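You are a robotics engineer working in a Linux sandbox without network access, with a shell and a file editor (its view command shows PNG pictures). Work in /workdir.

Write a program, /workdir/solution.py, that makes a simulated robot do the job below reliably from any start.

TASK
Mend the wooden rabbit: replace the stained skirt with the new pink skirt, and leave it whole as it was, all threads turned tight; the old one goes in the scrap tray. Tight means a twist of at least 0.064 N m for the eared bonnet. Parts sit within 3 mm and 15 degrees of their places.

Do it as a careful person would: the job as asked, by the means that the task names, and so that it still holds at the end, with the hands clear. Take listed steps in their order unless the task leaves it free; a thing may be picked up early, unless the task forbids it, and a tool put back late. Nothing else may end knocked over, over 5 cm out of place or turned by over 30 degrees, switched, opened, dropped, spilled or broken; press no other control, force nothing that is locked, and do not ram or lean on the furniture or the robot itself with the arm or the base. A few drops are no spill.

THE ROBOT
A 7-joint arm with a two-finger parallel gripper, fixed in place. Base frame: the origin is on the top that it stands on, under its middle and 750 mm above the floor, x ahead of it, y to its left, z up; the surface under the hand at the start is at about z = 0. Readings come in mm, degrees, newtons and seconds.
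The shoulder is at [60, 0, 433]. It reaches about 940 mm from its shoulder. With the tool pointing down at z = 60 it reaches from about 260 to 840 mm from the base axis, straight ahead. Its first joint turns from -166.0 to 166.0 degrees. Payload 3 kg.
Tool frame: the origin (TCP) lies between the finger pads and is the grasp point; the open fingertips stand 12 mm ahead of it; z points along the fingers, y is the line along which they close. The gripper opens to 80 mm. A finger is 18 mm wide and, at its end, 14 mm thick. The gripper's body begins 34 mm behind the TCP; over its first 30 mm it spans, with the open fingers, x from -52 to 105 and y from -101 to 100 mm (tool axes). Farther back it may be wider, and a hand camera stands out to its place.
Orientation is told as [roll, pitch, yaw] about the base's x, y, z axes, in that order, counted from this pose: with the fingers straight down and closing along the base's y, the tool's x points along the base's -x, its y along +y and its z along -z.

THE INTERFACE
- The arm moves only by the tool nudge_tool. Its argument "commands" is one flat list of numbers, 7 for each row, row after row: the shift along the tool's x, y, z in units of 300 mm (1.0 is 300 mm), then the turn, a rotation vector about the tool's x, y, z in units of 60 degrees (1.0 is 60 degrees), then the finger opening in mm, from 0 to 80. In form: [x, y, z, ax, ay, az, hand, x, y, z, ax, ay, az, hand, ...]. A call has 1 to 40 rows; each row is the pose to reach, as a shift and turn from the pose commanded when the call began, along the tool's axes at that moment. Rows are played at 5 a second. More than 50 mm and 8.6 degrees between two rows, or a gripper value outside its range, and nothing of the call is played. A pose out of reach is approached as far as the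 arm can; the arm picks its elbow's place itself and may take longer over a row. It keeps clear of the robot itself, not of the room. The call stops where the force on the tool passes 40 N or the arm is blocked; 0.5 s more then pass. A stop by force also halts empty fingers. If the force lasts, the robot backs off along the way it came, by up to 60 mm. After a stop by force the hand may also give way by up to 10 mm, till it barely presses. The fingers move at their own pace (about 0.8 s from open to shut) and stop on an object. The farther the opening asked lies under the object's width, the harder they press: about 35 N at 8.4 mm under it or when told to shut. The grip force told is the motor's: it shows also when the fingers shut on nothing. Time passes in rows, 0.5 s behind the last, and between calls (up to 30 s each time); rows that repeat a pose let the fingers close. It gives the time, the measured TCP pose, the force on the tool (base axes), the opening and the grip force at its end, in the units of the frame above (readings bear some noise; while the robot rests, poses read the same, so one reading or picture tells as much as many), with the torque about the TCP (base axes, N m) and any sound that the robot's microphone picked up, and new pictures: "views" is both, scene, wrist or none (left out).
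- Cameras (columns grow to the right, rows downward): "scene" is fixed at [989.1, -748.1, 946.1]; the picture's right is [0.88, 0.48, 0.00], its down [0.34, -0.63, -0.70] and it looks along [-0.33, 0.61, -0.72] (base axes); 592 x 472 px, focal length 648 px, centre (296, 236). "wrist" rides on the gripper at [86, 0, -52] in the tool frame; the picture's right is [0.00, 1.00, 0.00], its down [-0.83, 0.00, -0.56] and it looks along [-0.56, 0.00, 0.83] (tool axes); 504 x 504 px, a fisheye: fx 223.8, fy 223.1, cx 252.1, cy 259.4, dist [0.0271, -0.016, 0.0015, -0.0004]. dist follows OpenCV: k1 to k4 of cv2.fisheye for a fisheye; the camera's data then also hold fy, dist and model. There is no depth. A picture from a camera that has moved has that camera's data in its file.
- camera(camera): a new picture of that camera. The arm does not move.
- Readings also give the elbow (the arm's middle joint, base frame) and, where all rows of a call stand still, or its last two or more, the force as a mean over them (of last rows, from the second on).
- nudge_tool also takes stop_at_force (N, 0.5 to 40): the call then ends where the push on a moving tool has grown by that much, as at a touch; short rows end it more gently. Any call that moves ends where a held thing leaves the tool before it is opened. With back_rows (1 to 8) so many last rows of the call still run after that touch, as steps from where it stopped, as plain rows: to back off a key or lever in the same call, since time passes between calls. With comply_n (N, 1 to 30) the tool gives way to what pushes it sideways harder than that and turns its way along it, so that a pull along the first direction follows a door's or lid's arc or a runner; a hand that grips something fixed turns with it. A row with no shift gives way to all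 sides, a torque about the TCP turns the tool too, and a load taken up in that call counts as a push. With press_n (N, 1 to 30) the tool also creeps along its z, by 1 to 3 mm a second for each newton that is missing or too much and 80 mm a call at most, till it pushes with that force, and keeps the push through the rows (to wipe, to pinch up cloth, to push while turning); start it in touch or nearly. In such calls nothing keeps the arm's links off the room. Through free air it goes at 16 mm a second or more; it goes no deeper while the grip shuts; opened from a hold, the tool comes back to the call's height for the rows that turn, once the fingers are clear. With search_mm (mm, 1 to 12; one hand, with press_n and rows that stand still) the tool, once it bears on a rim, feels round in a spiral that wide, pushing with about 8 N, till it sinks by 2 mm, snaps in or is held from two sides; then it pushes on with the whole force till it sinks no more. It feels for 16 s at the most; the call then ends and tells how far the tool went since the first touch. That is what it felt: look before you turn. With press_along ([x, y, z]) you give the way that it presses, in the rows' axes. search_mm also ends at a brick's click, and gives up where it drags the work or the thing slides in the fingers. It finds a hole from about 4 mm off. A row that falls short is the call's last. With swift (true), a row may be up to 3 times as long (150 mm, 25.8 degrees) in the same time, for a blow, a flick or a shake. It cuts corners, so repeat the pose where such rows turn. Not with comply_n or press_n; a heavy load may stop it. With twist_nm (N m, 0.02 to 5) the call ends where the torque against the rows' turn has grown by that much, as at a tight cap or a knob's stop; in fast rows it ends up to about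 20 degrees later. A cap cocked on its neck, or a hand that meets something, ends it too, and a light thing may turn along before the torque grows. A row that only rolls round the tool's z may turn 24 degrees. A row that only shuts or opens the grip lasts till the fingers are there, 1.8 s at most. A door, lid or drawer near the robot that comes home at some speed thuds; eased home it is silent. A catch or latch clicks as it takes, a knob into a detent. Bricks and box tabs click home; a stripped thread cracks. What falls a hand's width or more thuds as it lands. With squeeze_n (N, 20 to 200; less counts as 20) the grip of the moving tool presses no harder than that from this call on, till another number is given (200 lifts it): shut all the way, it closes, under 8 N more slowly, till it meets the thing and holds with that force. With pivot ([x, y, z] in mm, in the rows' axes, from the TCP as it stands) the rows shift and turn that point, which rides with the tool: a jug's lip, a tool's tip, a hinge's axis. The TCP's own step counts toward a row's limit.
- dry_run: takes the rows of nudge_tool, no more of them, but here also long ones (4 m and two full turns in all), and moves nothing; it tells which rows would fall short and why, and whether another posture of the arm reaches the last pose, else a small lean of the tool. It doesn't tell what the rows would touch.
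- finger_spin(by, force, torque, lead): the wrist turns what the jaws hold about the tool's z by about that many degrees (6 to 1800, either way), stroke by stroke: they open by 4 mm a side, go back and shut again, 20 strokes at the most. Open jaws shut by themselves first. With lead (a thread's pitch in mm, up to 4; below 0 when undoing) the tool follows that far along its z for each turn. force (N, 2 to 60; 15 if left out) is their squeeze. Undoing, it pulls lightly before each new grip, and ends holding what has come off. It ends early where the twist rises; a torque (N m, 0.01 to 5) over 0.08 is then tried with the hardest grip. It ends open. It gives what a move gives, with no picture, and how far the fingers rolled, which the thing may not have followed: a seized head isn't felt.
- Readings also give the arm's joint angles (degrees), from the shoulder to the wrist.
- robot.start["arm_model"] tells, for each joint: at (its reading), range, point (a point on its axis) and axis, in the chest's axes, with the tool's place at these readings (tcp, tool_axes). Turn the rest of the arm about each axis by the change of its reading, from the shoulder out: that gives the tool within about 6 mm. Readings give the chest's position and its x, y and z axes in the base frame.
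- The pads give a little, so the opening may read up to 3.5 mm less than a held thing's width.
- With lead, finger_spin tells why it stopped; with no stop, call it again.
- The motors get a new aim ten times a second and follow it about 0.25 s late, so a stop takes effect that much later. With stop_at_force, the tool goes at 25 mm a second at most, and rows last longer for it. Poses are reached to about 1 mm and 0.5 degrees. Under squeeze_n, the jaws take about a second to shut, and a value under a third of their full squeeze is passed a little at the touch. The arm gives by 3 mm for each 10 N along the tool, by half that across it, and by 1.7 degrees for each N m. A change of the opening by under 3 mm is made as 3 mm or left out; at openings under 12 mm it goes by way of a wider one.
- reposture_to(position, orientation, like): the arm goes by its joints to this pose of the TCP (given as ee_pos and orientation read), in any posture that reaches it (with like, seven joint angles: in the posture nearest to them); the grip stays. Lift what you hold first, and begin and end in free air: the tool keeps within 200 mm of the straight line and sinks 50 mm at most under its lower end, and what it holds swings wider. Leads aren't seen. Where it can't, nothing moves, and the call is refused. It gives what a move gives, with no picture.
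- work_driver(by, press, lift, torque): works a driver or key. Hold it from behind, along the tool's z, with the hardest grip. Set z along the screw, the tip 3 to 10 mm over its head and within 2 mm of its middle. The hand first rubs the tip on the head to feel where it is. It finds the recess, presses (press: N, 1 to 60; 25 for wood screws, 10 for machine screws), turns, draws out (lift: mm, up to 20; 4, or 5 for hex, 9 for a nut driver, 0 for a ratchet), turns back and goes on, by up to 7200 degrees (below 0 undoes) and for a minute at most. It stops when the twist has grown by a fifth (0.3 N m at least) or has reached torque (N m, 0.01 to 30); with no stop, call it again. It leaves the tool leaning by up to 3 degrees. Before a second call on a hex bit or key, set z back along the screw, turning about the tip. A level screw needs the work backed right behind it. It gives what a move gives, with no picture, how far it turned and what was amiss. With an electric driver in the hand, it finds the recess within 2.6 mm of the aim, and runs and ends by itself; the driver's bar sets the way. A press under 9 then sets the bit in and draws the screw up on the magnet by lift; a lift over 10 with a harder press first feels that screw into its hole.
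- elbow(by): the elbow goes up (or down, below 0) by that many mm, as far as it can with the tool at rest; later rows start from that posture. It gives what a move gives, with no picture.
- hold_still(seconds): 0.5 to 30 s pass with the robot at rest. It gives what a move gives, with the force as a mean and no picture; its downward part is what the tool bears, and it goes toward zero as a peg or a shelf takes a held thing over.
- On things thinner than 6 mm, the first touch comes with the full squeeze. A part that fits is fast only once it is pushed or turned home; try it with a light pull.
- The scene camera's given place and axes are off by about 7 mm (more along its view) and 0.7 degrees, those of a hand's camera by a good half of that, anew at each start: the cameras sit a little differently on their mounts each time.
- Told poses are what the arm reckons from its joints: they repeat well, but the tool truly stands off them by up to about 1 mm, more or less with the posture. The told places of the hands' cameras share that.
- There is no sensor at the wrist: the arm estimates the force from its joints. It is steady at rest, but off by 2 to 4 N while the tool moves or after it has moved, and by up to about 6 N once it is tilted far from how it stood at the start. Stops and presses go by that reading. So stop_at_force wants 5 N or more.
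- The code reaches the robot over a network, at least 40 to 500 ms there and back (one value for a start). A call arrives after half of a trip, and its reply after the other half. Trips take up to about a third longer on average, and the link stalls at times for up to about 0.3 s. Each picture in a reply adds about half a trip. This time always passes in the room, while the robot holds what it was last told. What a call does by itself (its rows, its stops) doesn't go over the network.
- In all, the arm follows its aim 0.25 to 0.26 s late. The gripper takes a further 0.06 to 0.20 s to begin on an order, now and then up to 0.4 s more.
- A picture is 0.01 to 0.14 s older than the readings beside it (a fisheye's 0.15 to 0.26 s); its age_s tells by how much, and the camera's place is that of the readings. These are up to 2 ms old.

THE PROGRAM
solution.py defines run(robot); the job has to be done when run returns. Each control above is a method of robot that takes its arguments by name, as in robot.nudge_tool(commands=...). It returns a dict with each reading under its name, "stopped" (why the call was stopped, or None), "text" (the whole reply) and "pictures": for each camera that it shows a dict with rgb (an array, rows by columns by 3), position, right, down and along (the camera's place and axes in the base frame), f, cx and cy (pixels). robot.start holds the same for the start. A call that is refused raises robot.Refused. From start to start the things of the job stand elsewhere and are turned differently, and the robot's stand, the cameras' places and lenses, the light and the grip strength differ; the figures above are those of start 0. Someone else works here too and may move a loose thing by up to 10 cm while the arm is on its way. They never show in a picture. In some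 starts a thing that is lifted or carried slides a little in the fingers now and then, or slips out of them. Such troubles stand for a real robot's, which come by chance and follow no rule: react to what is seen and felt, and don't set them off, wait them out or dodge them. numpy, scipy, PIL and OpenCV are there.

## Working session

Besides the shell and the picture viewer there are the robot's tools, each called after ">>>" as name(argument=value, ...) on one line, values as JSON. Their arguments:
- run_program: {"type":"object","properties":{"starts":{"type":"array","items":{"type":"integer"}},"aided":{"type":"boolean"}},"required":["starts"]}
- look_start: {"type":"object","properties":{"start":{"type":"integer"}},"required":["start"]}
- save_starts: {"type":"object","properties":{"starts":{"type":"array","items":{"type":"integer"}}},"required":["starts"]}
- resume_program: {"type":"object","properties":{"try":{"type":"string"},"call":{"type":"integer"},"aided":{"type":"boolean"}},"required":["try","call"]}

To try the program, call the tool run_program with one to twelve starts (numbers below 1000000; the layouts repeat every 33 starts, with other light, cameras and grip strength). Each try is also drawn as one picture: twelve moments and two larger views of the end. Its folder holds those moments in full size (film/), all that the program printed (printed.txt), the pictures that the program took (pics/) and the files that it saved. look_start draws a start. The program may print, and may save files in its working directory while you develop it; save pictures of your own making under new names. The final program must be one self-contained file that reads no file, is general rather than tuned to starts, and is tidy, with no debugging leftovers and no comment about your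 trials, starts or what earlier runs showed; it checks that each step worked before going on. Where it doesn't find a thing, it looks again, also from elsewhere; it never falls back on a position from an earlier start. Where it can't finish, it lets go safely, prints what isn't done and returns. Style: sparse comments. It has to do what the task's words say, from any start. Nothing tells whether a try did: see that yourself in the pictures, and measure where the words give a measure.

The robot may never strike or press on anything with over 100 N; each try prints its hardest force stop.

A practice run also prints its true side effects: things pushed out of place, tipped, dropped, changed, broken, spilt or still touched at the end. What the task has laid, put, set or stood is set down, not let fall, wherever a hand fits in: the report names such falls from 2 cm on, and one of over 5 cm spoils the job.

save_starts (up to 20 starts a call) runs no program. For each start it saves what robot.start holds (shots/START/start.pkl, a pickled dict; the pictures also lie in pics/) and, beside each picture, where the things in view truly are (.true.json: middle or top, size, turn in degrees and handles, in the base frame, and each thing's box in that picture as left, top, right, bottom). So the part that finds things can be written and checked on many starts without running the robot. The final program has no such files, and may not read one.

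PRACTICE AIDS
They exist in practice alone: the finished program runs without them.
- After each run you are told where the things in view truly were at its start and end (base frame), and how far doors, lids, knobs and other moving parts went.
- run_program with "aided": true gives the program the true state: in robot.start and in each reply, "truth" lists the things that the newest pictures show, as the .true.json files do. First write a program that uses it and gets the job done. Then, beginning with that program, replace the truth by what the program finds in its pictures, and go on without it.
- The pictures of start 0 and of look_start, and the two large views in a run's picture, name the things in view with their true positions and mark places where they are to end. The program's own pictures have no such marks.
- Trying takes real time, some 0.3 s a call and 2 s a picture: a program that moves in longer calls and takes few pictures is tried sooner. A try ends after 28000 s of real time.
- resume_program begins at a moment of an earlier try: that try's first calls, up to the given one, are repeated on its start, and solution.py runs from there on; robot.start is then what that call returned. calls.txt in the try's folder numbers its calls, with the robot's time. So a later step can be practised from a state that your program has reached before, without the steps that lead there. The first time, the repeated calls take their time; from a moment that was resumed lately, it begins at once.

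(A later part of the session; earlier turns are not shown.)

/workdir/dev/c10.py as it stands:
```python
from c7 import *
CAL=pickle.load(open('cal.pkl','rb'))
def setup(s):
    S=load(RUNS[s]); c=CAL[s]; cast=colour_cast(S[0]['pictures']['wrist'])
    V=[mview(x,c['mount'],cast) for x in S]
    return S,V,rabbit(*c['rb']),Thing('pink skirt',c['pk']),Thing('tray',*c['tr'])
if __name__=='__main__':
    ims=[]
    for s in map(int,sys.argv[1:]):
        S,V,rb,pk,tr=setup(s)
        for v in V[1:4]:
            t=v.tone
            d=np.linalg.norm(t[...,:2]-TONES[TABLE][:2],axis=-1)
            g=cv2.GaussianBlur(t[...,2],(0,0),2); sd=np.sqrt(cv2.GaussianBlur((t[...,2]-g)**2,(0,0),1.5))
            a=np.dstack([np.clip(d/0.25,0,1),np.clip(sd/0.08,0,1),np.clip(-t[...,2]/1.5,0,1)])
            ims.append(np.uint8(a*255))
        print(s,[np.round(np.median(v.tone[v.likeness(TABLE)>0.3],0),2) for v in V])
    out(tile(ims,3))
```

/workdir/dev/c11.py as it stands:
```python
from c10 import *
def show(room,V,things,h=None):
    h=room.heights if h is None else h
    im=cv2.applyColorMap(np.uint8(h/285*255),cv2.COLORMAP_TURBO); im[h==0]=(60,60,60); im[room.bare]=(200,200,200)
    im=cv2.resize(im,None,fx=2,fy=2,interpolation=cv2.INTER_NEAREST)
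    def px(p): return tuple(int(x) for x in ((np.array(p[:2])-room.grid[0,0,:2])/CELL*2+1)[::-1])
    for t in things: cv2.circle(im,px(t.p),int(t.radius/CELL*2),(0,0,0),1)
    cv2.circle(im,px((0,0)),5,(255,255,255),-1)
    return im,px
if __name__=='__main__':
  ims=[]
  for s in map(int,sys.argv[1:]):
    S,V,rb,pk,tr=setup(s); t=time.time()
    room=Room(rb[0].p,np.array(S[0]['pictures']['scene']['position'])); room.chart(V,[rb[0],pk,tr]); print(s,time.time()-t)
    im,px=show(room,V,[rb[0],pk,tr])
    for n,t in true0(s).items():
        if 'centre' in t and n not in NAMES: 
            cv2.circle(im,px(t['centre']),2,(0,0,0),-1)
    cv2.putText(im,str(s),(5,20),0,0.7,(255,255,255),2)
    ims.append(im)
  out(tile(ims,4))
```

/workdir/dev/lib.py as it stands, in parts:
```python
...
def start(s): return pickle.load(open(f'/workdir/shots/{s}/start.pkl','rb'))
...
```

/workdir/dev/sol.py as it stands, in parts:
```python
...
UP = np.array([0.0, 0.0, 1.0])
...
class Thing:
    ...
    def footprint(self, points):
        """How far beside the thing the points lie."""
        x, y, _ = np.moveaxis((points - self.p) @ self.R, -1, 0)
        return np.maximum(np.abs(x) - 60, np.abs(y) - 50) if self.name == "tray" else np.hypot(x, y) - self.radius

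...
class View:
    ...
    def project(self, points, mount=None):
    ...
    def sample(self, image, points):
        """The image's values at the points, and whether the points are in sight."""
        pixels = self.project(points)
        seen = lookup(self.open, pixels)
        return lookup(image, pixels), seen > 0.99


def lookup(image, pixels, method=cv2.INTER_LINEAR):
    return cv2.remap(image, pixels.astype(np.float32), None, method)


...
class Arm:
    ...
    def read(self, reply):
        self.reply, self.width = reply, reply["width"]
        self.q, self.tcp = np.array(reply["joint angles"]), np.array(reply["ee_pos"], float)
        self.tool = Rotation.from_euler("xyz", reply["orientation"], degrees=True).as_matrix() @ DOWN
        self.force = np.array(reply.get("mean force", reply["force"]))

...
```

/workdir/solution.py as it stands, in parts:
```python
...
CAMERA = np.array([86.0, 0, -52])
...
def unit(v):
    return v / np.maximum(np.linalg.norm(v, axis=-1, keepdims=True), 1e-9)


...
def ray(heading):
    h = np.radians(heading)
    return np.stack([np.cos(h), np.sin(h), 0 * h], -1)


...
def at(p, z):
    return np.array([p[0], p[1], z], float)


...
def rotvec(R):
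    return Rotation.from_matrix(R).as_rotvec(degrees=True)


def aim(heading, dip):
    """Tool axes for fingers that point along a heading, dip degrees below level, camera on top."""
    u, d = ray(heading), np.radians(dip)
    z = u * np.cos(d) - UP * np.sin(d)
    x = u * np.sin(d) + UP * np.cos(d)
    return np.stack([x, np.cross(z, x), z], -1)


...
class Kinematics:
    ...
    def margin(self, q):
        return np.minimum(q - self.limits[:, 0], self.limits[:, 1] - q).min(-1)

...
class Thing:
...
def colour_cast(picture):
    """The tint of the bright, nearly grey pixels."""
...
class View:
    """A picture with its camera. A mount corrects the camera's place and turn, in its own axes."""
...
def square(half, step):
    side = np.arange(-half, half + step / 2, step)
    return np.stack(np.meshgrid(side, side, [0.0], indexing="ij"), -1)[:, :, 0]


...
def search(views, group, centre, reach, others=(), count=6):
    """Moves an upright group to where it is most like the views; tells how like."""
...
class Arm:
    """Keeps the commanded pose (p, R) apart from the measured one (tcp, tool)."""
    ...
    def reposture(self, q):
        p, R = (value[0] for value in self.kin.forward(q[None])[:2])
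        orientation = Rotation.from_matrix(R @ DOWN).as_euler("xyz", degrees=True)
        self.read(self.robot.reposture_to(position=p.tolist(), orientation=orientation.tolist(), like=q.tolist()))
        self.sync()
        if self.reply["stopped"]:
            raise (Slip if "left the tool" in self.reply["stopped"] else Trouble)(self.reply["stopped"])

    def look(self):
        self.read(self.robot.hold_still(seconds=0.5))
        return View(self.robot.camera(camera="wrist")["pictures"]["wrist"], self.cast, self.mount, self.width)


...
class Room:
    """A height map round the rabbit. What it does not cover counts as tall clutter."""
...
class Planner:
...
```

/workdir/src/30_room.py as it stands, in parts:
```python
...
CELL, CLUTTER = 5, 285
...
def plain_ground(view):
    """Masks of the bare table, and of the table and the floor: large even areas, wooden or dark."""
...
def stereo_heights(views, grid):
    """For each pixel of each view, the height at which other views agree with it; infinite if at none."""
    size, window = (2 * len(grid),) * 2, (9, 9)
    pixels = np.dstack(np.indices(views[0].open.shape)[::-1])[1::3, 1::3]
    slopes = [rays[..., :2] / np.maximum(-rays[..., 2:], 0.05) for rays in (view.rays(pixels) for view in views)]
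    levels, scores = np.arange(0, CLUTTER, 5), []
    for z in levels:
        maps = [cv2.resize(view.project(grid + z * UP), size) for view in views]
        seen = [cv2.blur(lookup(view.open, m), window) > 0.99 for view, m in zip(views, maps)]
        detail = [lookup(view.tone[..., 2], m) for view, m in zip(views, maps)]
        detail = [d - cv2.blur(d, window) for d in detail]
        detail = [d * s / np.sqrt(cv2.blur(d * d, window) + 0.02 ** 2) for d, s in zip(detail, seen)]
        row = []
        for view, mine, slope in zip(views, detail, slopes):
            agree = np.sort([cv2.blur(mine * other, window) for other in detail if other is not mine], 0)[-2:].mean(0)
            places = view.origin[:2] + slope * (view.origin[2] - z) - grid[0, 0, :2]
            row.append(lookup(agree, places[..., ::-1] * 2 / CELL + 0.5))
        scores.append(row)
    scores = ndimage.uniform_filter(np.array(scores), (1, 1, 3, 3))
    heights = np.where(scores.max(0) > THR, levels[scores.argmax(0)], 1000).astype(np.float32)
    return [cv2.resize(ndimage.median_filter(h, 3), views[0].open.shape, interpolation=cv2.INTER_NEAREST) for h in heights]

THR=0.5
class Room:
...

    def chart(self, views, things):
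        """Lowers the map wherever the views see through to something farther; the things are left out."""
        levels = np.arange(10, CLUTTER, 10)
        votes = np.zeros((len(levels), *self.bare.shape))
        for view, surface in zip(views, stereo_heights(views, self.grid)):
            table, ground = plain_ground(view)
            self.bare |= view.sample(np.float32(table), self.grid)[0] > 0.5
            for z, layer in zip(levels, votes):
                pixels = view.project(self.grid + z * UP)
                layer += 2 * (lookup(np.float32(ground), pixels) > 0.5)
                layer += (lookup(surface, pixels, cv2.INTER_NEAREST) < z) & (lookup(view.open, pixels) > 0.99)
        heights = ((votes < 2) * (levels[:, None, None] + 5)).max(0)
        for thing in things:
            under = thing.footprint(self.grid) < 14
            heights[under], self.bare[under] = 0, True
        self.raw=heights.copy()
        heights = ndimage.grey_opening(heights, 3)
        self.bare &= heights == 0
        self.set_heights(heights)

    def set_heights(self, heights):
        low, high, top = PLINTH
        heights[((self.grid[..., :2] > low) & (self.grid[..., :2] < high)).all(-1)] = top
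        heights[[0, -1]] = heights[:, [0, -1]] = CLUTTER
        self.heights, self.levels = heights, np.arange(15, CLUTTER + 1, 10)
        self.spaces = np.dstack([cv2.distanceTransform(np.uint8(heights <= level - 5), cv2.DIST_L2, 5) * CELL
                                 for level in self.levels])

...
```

View /workdir/view/a.png

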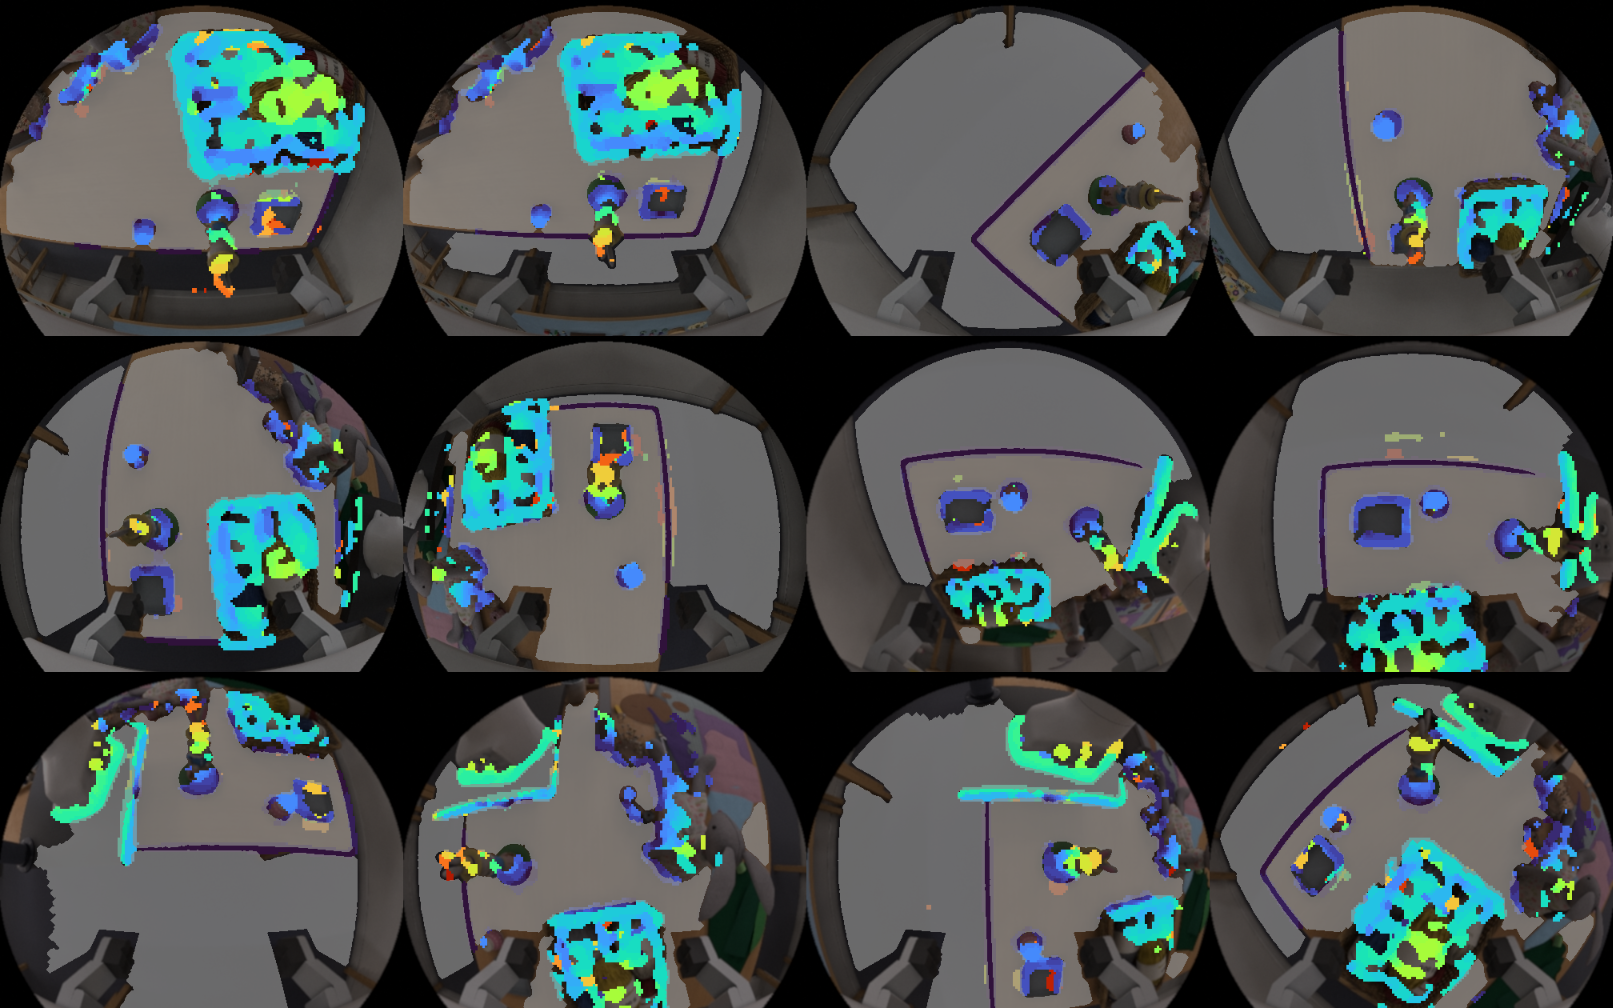

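```bash
cd /workdir; python3 - <<'E'
p='src/30_room.py'; s=open(p).read()
old=s[s.index('    def chart('):s.index('    def set_heights(')]
new='''    def chart(self, views, things):
        """Lowers the map wherever the views see through to something farther; the things are left out."""
        levels = np.arange(10, CLUTTER, 10)
        under = np.min([thing.footprint(self.grid) for thing in things], 0) < 14
        votes, sights = np.zeros((2, len(levels), *under.shape))
        for view, surface in zip(views, stereo_heights(views, self.grid)):
            table, ground = (np.float32(mask) for mask in plain_ground(view))
            self.bare |= view.sample(table, self.grid)[0] > 0.5
            for i, z in enumerate(levels):
                pixels = view.project(self.grid + z * UP)
                seen = lookup(view.open, pixels) > 0.99
                sights[i] += seen
                votes[i] += seen * (2 * lookup(ground, pixels) + (lookup(surface, pixels, cv2.INTER_NEAREST) < z))
        heights, standing = np.zeros(under.shape), ~under
        for z, solid, sure in zip(levels, (votes < 1.9) & ~under, sights >= 3):
            standing = ndimage.binary_opening(solid & ndimage.binary_dilation(standing), np.ones((2, 2)))
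            standing = ndimage.binary_dilation(standing, iterations=4, mask=solid & sure)
            heights[standing] = z + 5
        self.bare = (self.bare | under) & (heights == 0)
        self.set_heights(heights)

'''
s=s.replace(old,new)
s=s.replace('''    heights = np.where(scores.max(0) > THR, levels[scores.argmax(0)], 1000).astype(np.float32)
    return [cv2.resize(ndimage.median_filter(h, 3), views[0].open.shape, interpolation=cv2.INTER_NEAREST) for h in heights]
''','''    heights = np.where(scores.max(0) > THR, levels[scores.argmax(0)], 1000).astype(np.float32)
    heights = ndimage.grey_opening(ndimage.median_filter(heights, (1, 3, 3)), (1, 5, 5))
    return [cv2.resize(h, views[0].open.shape, interpolation=cv2.INTER_NEAREST) for h in heights]
''')
open(p,'w').write(s)
E
cd dev; python3 c11.py 0 1 7 8 10 11 12 13 15 25 20 30 >/dev/null
```

```text
(no output)
```

View /workdir/view/a.png

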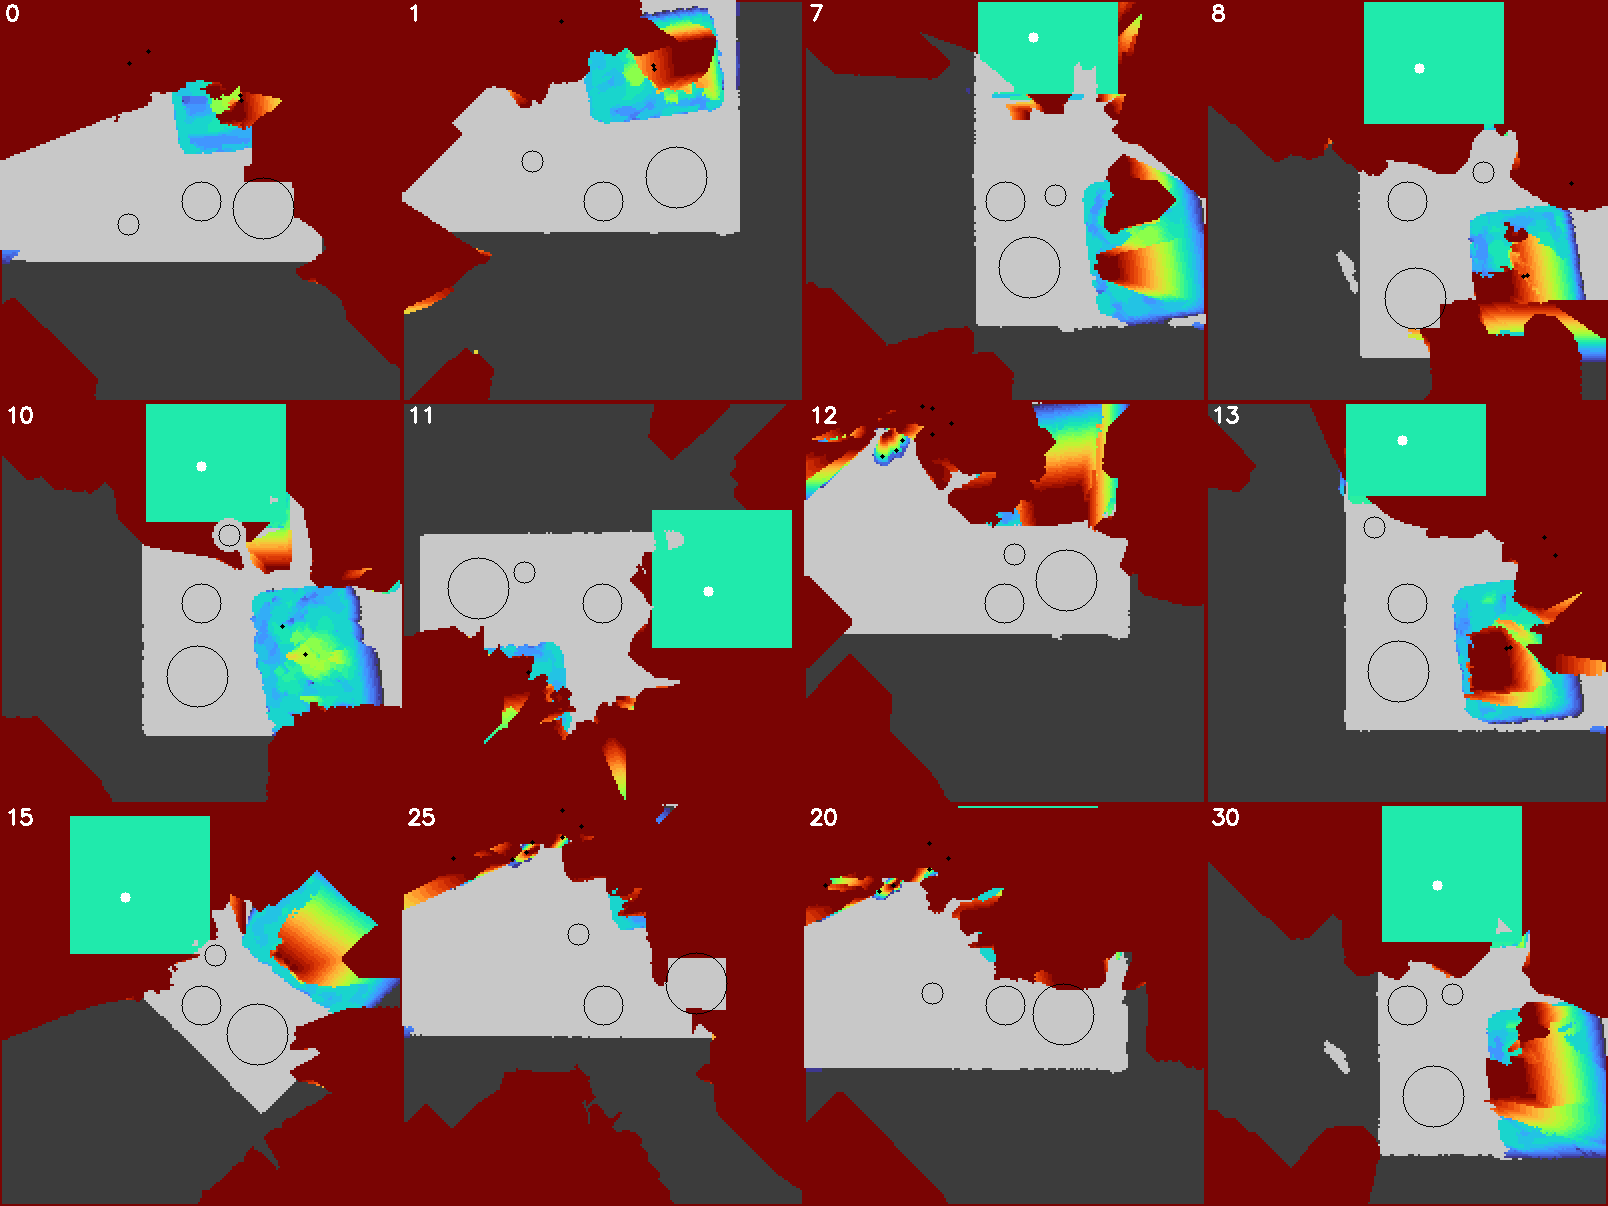

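```bash
cd /workdir; for r in 008 009 010 011 012 014; do echo "=== $r"; awk '/^def run/,0' runs/${r}_start0/solution.py | cut -c1-170 | head -60; done
```

```text
=== 008
def run(robot):
    a=Arm(robot); K=Kin(robot.start)
    def rod():
        c=np.array(truth(a.last,'rabbit stand')['centre']); c[2]=0; return c
    def U(h): return np.array([np.cos(np.radians(h)),np.sin(np.radians(h)),0])
    def pick(name,c,z,dip,h=90):
        a.move(c-U(h)*50+[0,0,max(z+30,230)],aim(h,dip),grip=80)
        a.move(c-U(h)*50+[0,0,z+20],views='wrist'); a.move(c+[0,0,z],step=8,stop_at_force=8); brief(a,'at '+name,name,'stand')
        a.move(grip=0,hold=5,squeeze_n=35,views='wrist'); brief(a,'shut',name,'stand')
    def thread(name,off,ztop,zend):
        c=rod()+off
        a.move([a.cp[0],a.cp[1],ztop+12],step=15); a.move(c+[0,0,ztop+12],views='wrist'); brief(a,'over',name,'stand')
        r=a.move(c+[0,0,ztop-12],step=2,stop_at_force=6); brief(a,'on',name,'stand')
        r=a.move(c+[0,0,zend-2],step=5,stop_at_force=8); brief(a,'down',name,'stand')
        a.move(grip=80,hold=3); u=a.cR[:,2].copy(); u[2]=0; a.move(a.cp-unit(u)*50+[0,0,15]); brief(a,'off',name,'stand')
        a.move([a.cp[0],a.cp[1],230])
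    c=rod()
    pick('stained',c,72,20)
    r=a.move(c+[0,0,236],step=8,views='wrist'); brief(a,'lift','stained','stand')
    if r['stopped']: return
    a.move([660,125,236],aim(60,30)); a.move([660,125,80]); a.move([660,125,44],step=2,stop_at_force=5,views='both');brief(a,'tray','stained','stand')
    a.move(grip=80,hold=3); a.move(a.cp+[0,0,60]);brief(a,'tray','stained','stand'); a.move([660,125,236])
    pick('pink',np.array([700,-213,0.]),50,20,h=30)
    a.move([700,-213,236],step=15); a.move([660,-100,236],aim(90,20))
    thread('pink',[1.5,0,0],221,72)
    pick('bodice',np.array([620,-170,0.]),27,40,h=120)
    thread('bodice',[0,2,0],198,99)
    pick('collar',np.array([560,-150,0.]),16,45,h=90)
    thread('collar',[-2.5,0,0],187,126)
    pick('wooden',np.array([641,-326,0.]),21,45,h=-90+180)
    a.move([641,-326,204],step=15); a.move([641,-200,204],aim(129,45))
    thread('wooden',[0,0,0],192,141)
    a.save()
=== 009
def run(robot):
    a=Arm(robot); K=Kin(robot.start)
    c=np.array([640.3,-31,0]); b=np.array([560,-331,0.])
    a.move([640,-200,280]); p=b+[0,0,200]
    q,e,m=K.ik(p,top(0),[-30,20,0,120,0,40,-30]); a.posture(p,top(0),q)
    a.move(b+[0,0,80],grip=50); a.move(b+[0,0,38],step=10); a.move(grip=0,hold=5,squeeze_n=35); brief(a,'shut','bonnet')
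    a.move(b+[0,0,260]); a.move(c+[0,0,260],top(90)); a.move(c+[0,0,215],views='wrist'); brief(a,'over','bonnet','stand')
    a.move(c+[0,0,196],step=1,stop_at_force=5); brief(a,'on','bonnet','stand')
    for k in range(9):
        for j in range(2):
            r=a.spin(-90,-0.31,twist_nm=0.1); brief(a,'spun','bonnet','stand')
            if r['stopped']: print(r['stopped'])
        a.move(grip=50,hold=3); brief(a,'open','bonnet','stand')
        if abs(truth(a.last,'rabbit stand')['yaw']-39)>8: break
        y=truth(a.last,'eared bonnet')['yaw']; y=(y%180)
        z=truth(a.last,'eared bonnet')['foot_top_z'][0]
        cur=euler_of(a.cR)[2]
        a.spin((y-cur)%360,0,rate=20); a.move(c+[0,0,z+38]); a.move(grip=0,hold=5); brief(a,'shut','bonnet','stand')
    a.save()
=== 010
def run(robot):
    a=Arm(robot)
    c=np.array([640,-31.3,0])
    a.move(c+[0,-50,230],aim(90,20)); a.move(c+[0,-50,90])
    def rel(): 
        t=truth(a.last,'stained skirt'); return 'w%.1f ff%.0f tcp-top %.1f t%d F%s %s'%(a.last['width'],a.last['finger_force'],a.p[2]-t['centre'][2]-25,t['tilt'],a.last['
    for z,sq,du in [(75,200,0),(75,35,0),(74,22,0),(77,35,0),(76,35,-4),(76,35,4),(73,35,0),(76,35,1.5)]:
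        off=np.array([0,du,0]) if du!=1.5 else np.array([1.5,0,0])
        a.move(c+off+[0,0,z],step=10); a.move(grip=0,hold=6,squeeze_n=sq); s=rel()
        r=a.move(c+off+[0,0,z+15],step=3); s+=' | '+rel()
        if not r['stopped']:
            r=a.move(c+off+[0,0,z+90],step=8); s+=' | '+rel()
        if not r['stopped']:
            a.take(robot.hold_still(seconds=6)); s+=' | '+rel()
            a.move(c+off+[0,0,z+3],step=10)
        print(z,sq,du,s)
        a.move(grip=60,hold=3)
=== 011
def run(robot):
    a=Arm(robot)
    c=np.array([640,-31.3,0])
    a.move(c+[0,-50,230],aim(90,20)); a.move(c+[0,-50,90]); a.move(c+[0,0,70],step=10)
    def rel(): 
        t=truth(a.last,'stained skirt'); st=truth(a.last,'rabbit stand'); return 'z%.1f w%.1f ff%.0f tcp-bot %.1f t%d st%s/%d F%s %s'%(a.p[2],a.last['width'],a.last['fing
    for z in (62,58,55,52,49,46,43,40,37):
        r=a.move(c+[0,0,z],step=2,stop_at_force=6); 
        if r['stopped']: print('stop',rel()); break
        a.move(grip=0,hold=4,squeeze_n=200); print(rel()); a.move(grip=66,hold=2)
    a.move(c+[0,0,43],step=3); a.move(grip=0,hold=4,views='wrist')
    a.move(c+[0,0,90],step=5); print('lift',rel())
    for d in (25,30,35,40,45):
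        a.move(c+[0,0,90+(d-20)],aim(90,d),turn=2); print('pivot',d,rel())
    a.move(c+[0,0,205],step=8,views='wrist'); print('off',rel())
    a.move(c+[0,0,115],step=3,stop_at_force=8); print('on',rel())
    a.move(c+[0,0,90],aim(90,20),turn=2); print('pivot',rel())
    a.move(c+[0,0,40],step=3,stop_at_force=8); print('down',rel())
    a.save()
=== 012
def run(robot):
    a=Arm(robot); a.cp=np.array([641,-31,249.]); a.cR=top(39)
    c=np.array([640.3,-31.5,0])
    def b(tag):
        t=truth(a.last,'eared bonnet'); s=truth(a.last,'rabbit stand')
        print(tag,'p%s yaw%.0f F%s Tz%.2f w%.1f'%(a.last['ee_pos'],a.last['orientation'][2],a.last['force'],a.last['ft_torque'][2],a.last['width']),'bon',t['centre'],t['f
    a.spin(70); a.move(c+[0,0,214]); b('over')
    a.move(c+[0,0,196],step=1,stop_at_force=5); b('on')
    for k in range(9):
        for j in range(3):
            a.spin(-60,-0.21); b('spun')
            if abs(truth(a.last,'rabbit stand')['yaw']-39)>8: break
        a.move(grip=50,hold=3); b('open')
        if abs(truth(a.last,'rabbit stand')['yaw']-39)>8: break
        a.spin(180,0,rate=20); a.move(grip=0,hold=5)
    a.move(a.cp+[0,0,80]); a.move([600,-300,280]);a.move([600,-300,280],top(-30))
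    K=Kin(robot.start); R=aim(60,34); p=np.array([600,-280,240.])
    q,e,m=K.ik(p,R,[-40,57,22,109,81,53,20]); a.posture(p,R,q)
    for d in (20,30,34,45,60):
        a.move([600,-280,60],aim(60,d)); a.move([600,-280,5],step=1.5,stop_at_force=5); print('table touch dip',d,a.last['ee_pos'],a.last['orientation'],a.last['force'])
        a.move([600,-280,60])
=== 014
def run(robot):
    arm=Arm(robot); kin=arm.kin
    T={}
    def note(r):
        for t in r.get('truth') or []: T[t['name']]=t
    shots=[]
    def snap(tag):
        arm.read(robot.hold_still(seconds=0.5))
        r=robot.camera(camera='wrist'); note(r)
        shots.append(dict(tag=tag,p=arm.tcp,R=arm.tool,q=arm.q,width=arm.width,pictures=r['pictures'],truth=list(T.values())))
        pickle.dump(shots,open('shots.pkl','wb'))
    print(arm.tcp,arm.width)
    arm.move(at(arm.p,240)); snap('up')
    print({k:v['centre'] for k,v in T.items() if 'centre' in v})
    # stained skirt off into the tray
    R=aim(90,20); c=np.array([640,-31,0.])
    arm.move(c+230*UP,R); arm.sync(); arm.move(c+230*UP,R)
    print('down',arm.feel(c+43*UP),arm.reply['stopped']); arm.fingers(0); print(arm.width,arm.reply['time'])
    arm.move(c+230*UP,step=15); arm.move(np.array([660,125,120.]),aim(90,45))
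    print('tray',arm.feel(np.array([660,125,20.]),step=3),arm.reply['text']); arm.fingers(64); arm.move(at(arm.p,260)); arm.fingers(80)
    def view(tag,target,heading,dip,dist):
        R=aim(heading,dip); d=R@unit(np.array([-0.45,0,0.89]))
        p=np.array(target)-d*dist-R@CAMERA
        q,ok=kin.inverse(p,R,np.vstack([kin.seeds(p[None])[0],arm.q]),steps=10,settle=20)
        C,r=kin.spheres(q,80)
        bask=((C[...,0]-r<540)&(C[...,1]+r>-120)&(C[...,2]-r<170))[:,8:].any(1)
        doll=((C[...,0]-r<430)&(C[...,2]-r<300))[:,8:].any(1)
        rod=((np.linalg.norm(C[...,:2]-c[:2],axis=-1)-r<15)&(C[...,2]-r<185)).any(1)
        ok&=(kin.margin(q)>8)&(kin.self_gap(C,r)>15)&~bask&~doll&~rod&((C[:,8:,2]-r[8:]).min(1)>72)
        if not ok.any(): print(tag,heading,dip,'no ik'); return
        q=q[(np.abs(q-arm.q).max(1)+1e4*~ok).argmin()]
        arm.move(at(arm.p,max(arm.p[2],290)),step=45)
        top=at(p,max(p[2],290)); q2,ok=kin.inverse(top,R,q[None])
        try:
            arm.reposture(q2[0],top,R); arm.move(p,R,step=45); snap(tag)
        except (robot.Refused,Trouble) as e: print(tag,e)
    for h,d in [(90,35),(40,50),(-60,50),(-100,35),(130,60),(0,80),(180,90),(-90,90)]: view('stand',c+60*UP,h,d,240)
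    for h,d in [(90,40),(30,55),(-50,55),(-100,45),(140,60),(200,90),(90,90),(-90,90),(0,90)]:
        view('bodice',(620,-170,20),h,d,200)
    for h,d in [(90,40),(40,45),(-60,45),(-100,40),(140,50),(200,90),(0,90),(100,90)]:
        view('head',(620,-330,20),h,d,190)
```

```bash
cd /workdir; cut -c1-210 runs/012_start0/printed.txt | head -48; grep -h -i "reach\|short" runs/0*/calls.txt | cut -c1-300 | head -5; tail -5 runs/017_start1/calls.txt | cut -c1-300
```

```text
over p[640.1, -31.7, 214.4] yaw109 F[-0.5, -0.4, 1.0] Tz0.05 w6.1 bon [640.0, -32.0, 207.0] 174.0 109.0 0 st [640.0, -32.0] 39.0 0   []
on p[640.5, -31.7, 204.6] yaw109 F[-0.5, -1.0, 0.9] Tz0.12 w6.1 bon [640.0, -32.0, 197.0] 164.0 109.0 0 st [640.0, -32.0] 39.0 0 stopped in row 11: the force on the tool  []
spun p[639.6, -31.6, 204.2] yaw49 F[-0.2, -0.7, 2.7] Tz-0.03 w6.1 bon [640.0, -32.0, 197.0] 164.0 49.0 0 st [640.0, -32.0] 39.0 0   []
spun p[639.4, -31.1, 204.1] yaw-11 F[-0.7, -0.8, 1.4] Tz0.08 w6.1 bon [640.0, -32.0, 197.0] 163.0 -11.0 0 st [640.0, -32.0] 39.0 0   []
spun p[639.9, -30.8, 204.0] yaw-71 F[0.1, 0.4, 0.7] Tz0.06 w6.1 bon [640.0, -32.0, 197.0] 163.0 -71.0 0 st [640.0, -32.0] 39.0 0   []
open p[640.3, -31.5, 204.2] yaw-71 F[-0.1, -0.4, 1.0] Tz-0.09 w50.3 bon [640.0, -32.0, 197.0] 163.0 -71.0 0 st [640.0, -32.0] 39.0 0   []
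spun p[640.0, -31.4, 203.6] yaw49 F[-0.2, -1.1, 1.1] Tz-0.08 w6.1 bon [640.0, -32.0, 196.0] 163.0 -131.0 0 st [640.0, -32.0] 39.0 0   []
spun p[639.8, -31.2, 203.4] yaw-11 F[0.3, -0.5, 0.4] Tz0.01 w6.1 bon [640.0, -32.0, 196.0] 163.0 169.0 0 st [640.0, -32.0] 39.0 0   []
spun p[640.0, -30.9, 203.2] yaw-71 F[-0.6, -0.9, 1.4] Tz0.01 w6.1 bon [640.0, -32.0, 196.0] 163.0 109.0 0 st [640.0, -32.0] 39.0 0   []
open p[640.0, -31.0, 203.2] yaw-71 F[-0.5, -1.2, 1.4] Tz0.02 w50.3 bon [640.0, -32.0, 196.0] 163.0 109.0 0 st [640.0, -32.0] 39.0 0   []
spun p[640.2, -31.3, 202.9] yaw49 F[-1.1, -0.8, 0.6] Tz-0.10 w6.1 bon [640.0, -32.0, 196.0] 163.0 49.0 0 st [640.0, -32.0] 39.0 0   []
spun p[640.3, -31.4, 202.8] yaw-11 F[-0.8, -1.1, 1.0] Tz0.14 w6.1 bon [640.0, -32.0, 196.0] 162.0 -11.0 0 st [640.0, -32.0] 39.0 0   []
spun p[640.2, -31.5, 202.6] yaw-71 F[-1.6, -1.4, 0.9] Tz-0.08 w6.1 bon [640.0, -32.0, 196.0] 162.0 -71.0 0 st [640.0, -32.0] 39.0 0   []
open p[640.2, -31.5, 202.6] yaw-71 F[-1.4, -1.3, 1.0] Tz-0.05 w50.0 bon [640.0, -32.0, 196.0] 162.0 -71.0 0 st [640.0, -32.0] 39.0 0   []
spun p[640.2, -31.4, 202.8] yaw49 F[-1.1, -1.0, 1.1] Tz0.11 w6.1 bon [640.0, -32.0, 195.0] 162.0 -131.0 0 st [640.0, -32.0] 39.0 0   []
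spun p[640.1, -31.4, 202.6] yaw-11 F[-0.8, -1.7, 1.4] Tz0.02 w6.1 bon [640.0, -32.0, 195.0] 162.0 169.0 0 st [640.0, -32.0] 39.0 0   []
spun p[640.1, -31.4, 202.5] yaw-71 F[-0.8, -0.1, 1.1] Tz0.16 w6.1 bon [640.0, -32.0, 195.0] 162.0 109.0 0 st [640.0, -32.0] 39.0 0   []
open p[640.1, -31.4, 202.4] yaw-71 F[-0.4, -0.3, 1.1] Tz0.16 w50.7 bon [640.0, -32.0, 195.0] 162.0 109.0 0 st [640.0, -32.0] 39.0 0   []
spun p[640.3, -31.2, 202.3] yaw49 F[0.1, -0.6, 0.8] Tz-0.02 w6.1 bon [640.0, -32.0, 195.0] 162.0 49.0 0 st [640.0, -32.0] 39.0 0   []
spun p[640.3, -31.3, 202.2] yaw-11 F[-0.1, -1.1, 1.5] Tz0.04 w6.1 bon [640.0, -32.0, 195.0] 161.0 -11.0 0 st [640.0, -32.0] 39.0 0   []
spun p[640.3, -31.3, 202.0] yaw-71 F[0.0, -1.1, 1.4] Tz0.11 w6.1 bon [640.0, -32.0, 195.0] 161.0 -71.0 0 st [640.0, -32.0] 39.0 0   []
open p[640.3, -31.3, 202.0] yaw-71 F[0.3, -1.2, 1.3] Tz0.09 w50.0 bon [640.0, -32.0, 195.0] 161.0 -71.0 0 st [640.0, -32.0] 39.0 0   []
spun p[640.1, -31.4, 201.6] yaw49 F[-0.8, -0.9, 1.8] Tz0.16 w5.8 bon [640.0, -32.0, 194.0] 161.0 -131.0 0 st [640.0, -32.0] 39.0 0   []
spun p[640.0, -31.2, 201.4] yaw-11 F[-0.2, -1.3, 1.3] Tz0.13 w5.8 bon [640.0, -32.0, 194.0] 161.0 169.0 0 st [640.0, -32.0] 39.0 0   []
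spun p[640.1, -31.0, 201.2] yaw-71 F[-0.7, -0.9, 1.3] Tz0.14 w5.8 bon [640.0, -32.0, 194.0] 161.0 109.0 0 st [640.0, -32.0] 39.0 0   []
open p[640.1, -31.0, 201.2] yaw-71 F[-0.5, -1.1, 1.3] Tz0.10 w49.6 bon [640.0, -32.0, 194.0] 161.0 109.0 0 st [640.0, -32.0] 39.0 0   []
spun p[640.0, -31.1, 200.7] yaw49 F[-0.6, 0.0, 1.0] Tz0.27 w6.1 bon [640.0, -31.0, 194.0] 161.0 50.0 0 st [640.0, -31.0] -20.0 0   []
open p[640.0, -31.2, 200.6] yaw49 F[0.3, -0.7, 0.7] Tz0.13 w50.0 bon [640.0, -31.0, 194.0] 161.0 50.0 0 st [640.0, -31.0] -20.0 0   []
table touch dip 20 [599.7, -280.1, 33.4] [-0.1, 70.0, -120.2] [0.8, -3.7, 1.4]
table touch dip 30 [600.3, -280.7, 22.9] [0.0, 60.1, -119.7] [0.8, -2.4, 2.2]
table touch dip 34 [600.4, -279.6, 18.3] [0.4, 56.0, -120.0] [0.2, -2.1, 2.4]
table touch dip 45 [600.2, -279.6, 15.1] [-0.4, 45.1, -120.2] [0.3, -1.4, 1.6]
table touch dip 60 [600.2, -280.3, 15.2] [0.3, 29.8, -120.0] [-0.7, -2.0, 2.6]
14 18.2 s camera
15 20.0 s reposture_to
16 21.5 s reposture_to
17 22.6 s hold_still
18 22.7 s camera
```

```bash
cd /workdir; cat > dev/collect4.py <<'E'

import pickle,time
def survey(arm, planner, centre, first, p0, R0):
    options=[]
    for side in range(0,360,30):
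        for reach,height in ((110,430),(240,410),(120,620),(300,600)):
            for spin,dip in ((0,90),(0,105),(180,55),(180,40),(90,60),(270,60)):
                R=aim(side+spin,dip); lens=at(centre,height)+reach*ray(side)
                options.append((lens,0,[lens-R@CAMERA],[R]))
    t=time.process_time()
    ways=planner.ways(options,[],limit=300)
    probes=(square(420,60).reshape(-1,1,3)+at(centre,0)+np.outer((40,150,260),UP)).reshape(-1,3)
    need=np.exp(-(np.linalg.norm(probes[:,:2]-centre[:2]*(1-100/np.linalg.norm(centre)),axis=1)/330)**2); need/=need.sum()
    sight=np.array([first.sample(first.open,(probes[None]-w.p[0])@w.R[0]@R0.T+p0)[1][0]*unit(w.choice-probes)[:,2]**2 for w in ways])
    print(len(ways),'ways',time.process_time()-t)
    taken=[]
    for high in (1,1,1,1,0,0,0):
        def worth(i):
            way=ways[i]
            new=min([np.linalg.norm(way.choice-w.choice)/200+np.linalg.norm(rotvec(way.R[0]@w.R[0].T))/90 for w in taken],default=0)
            return 6*(sight[i]@need)/need.sum()+new-np.abs(way.q[0]-arm.q).max()/150-np.linalg.norm(way.q[0]-arm.q)/400-6*np.exp(-arm.kin.margin(way.q[0])/7)-9*((way.choice[2]>500)!=high)
        for i in sorted(range(len(ways)),key=worth,reverse=True)[:15]:
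            way=ways[i]
            route=planner.route(way.q[0],[])
            if route is None: print('no route'); continue
            try:
                for q in route: arm.reposture(q)
            except arm.robot.Refused as e: print('refused',e); continue
            need*=1-0.6*sight[i]
            taken.append(way); yield arm.look(); break
    print([np.round(w.choice-at(centre,0)).astype(int).tolist() for w in taken])
def run(robot):
    arm=Arm(robot)
    pic=robot.start['pictures']['scene']
    rb=[Thing(n,(0,0,z)) for n,z in [('stand',0),('stained skirt',22),('bodice',72),('collar',110),('head',120),('bonnet',161)]]
    search([View(pic,colour_cast(pic))],rb,(0,0),950)
    room=Room(rb[0].p,np.array(pic['position'])); planner=Planner(arm,room)
    shots=[dict(p=arm.tcp,R=arm.tool,q=arm.q,width=arm.width,pictures=robot.start['pictures'])]
    for v in survey(arm,planner,rb[0].p,View(robot.start['pictures']['wrist'],arm.cast),arm.tcp,arm.tool):
        shots.append(dict(p=arm.tcp,R=arm.tool,q=arm.q,width=arm.width,pictures={'wrist':v.picture}))
    pickle.dump(shots,open('shots.pkl','wb'))
E
cat src/*.py dev/collect4.py > solution.py
```

```text
(no output)
```

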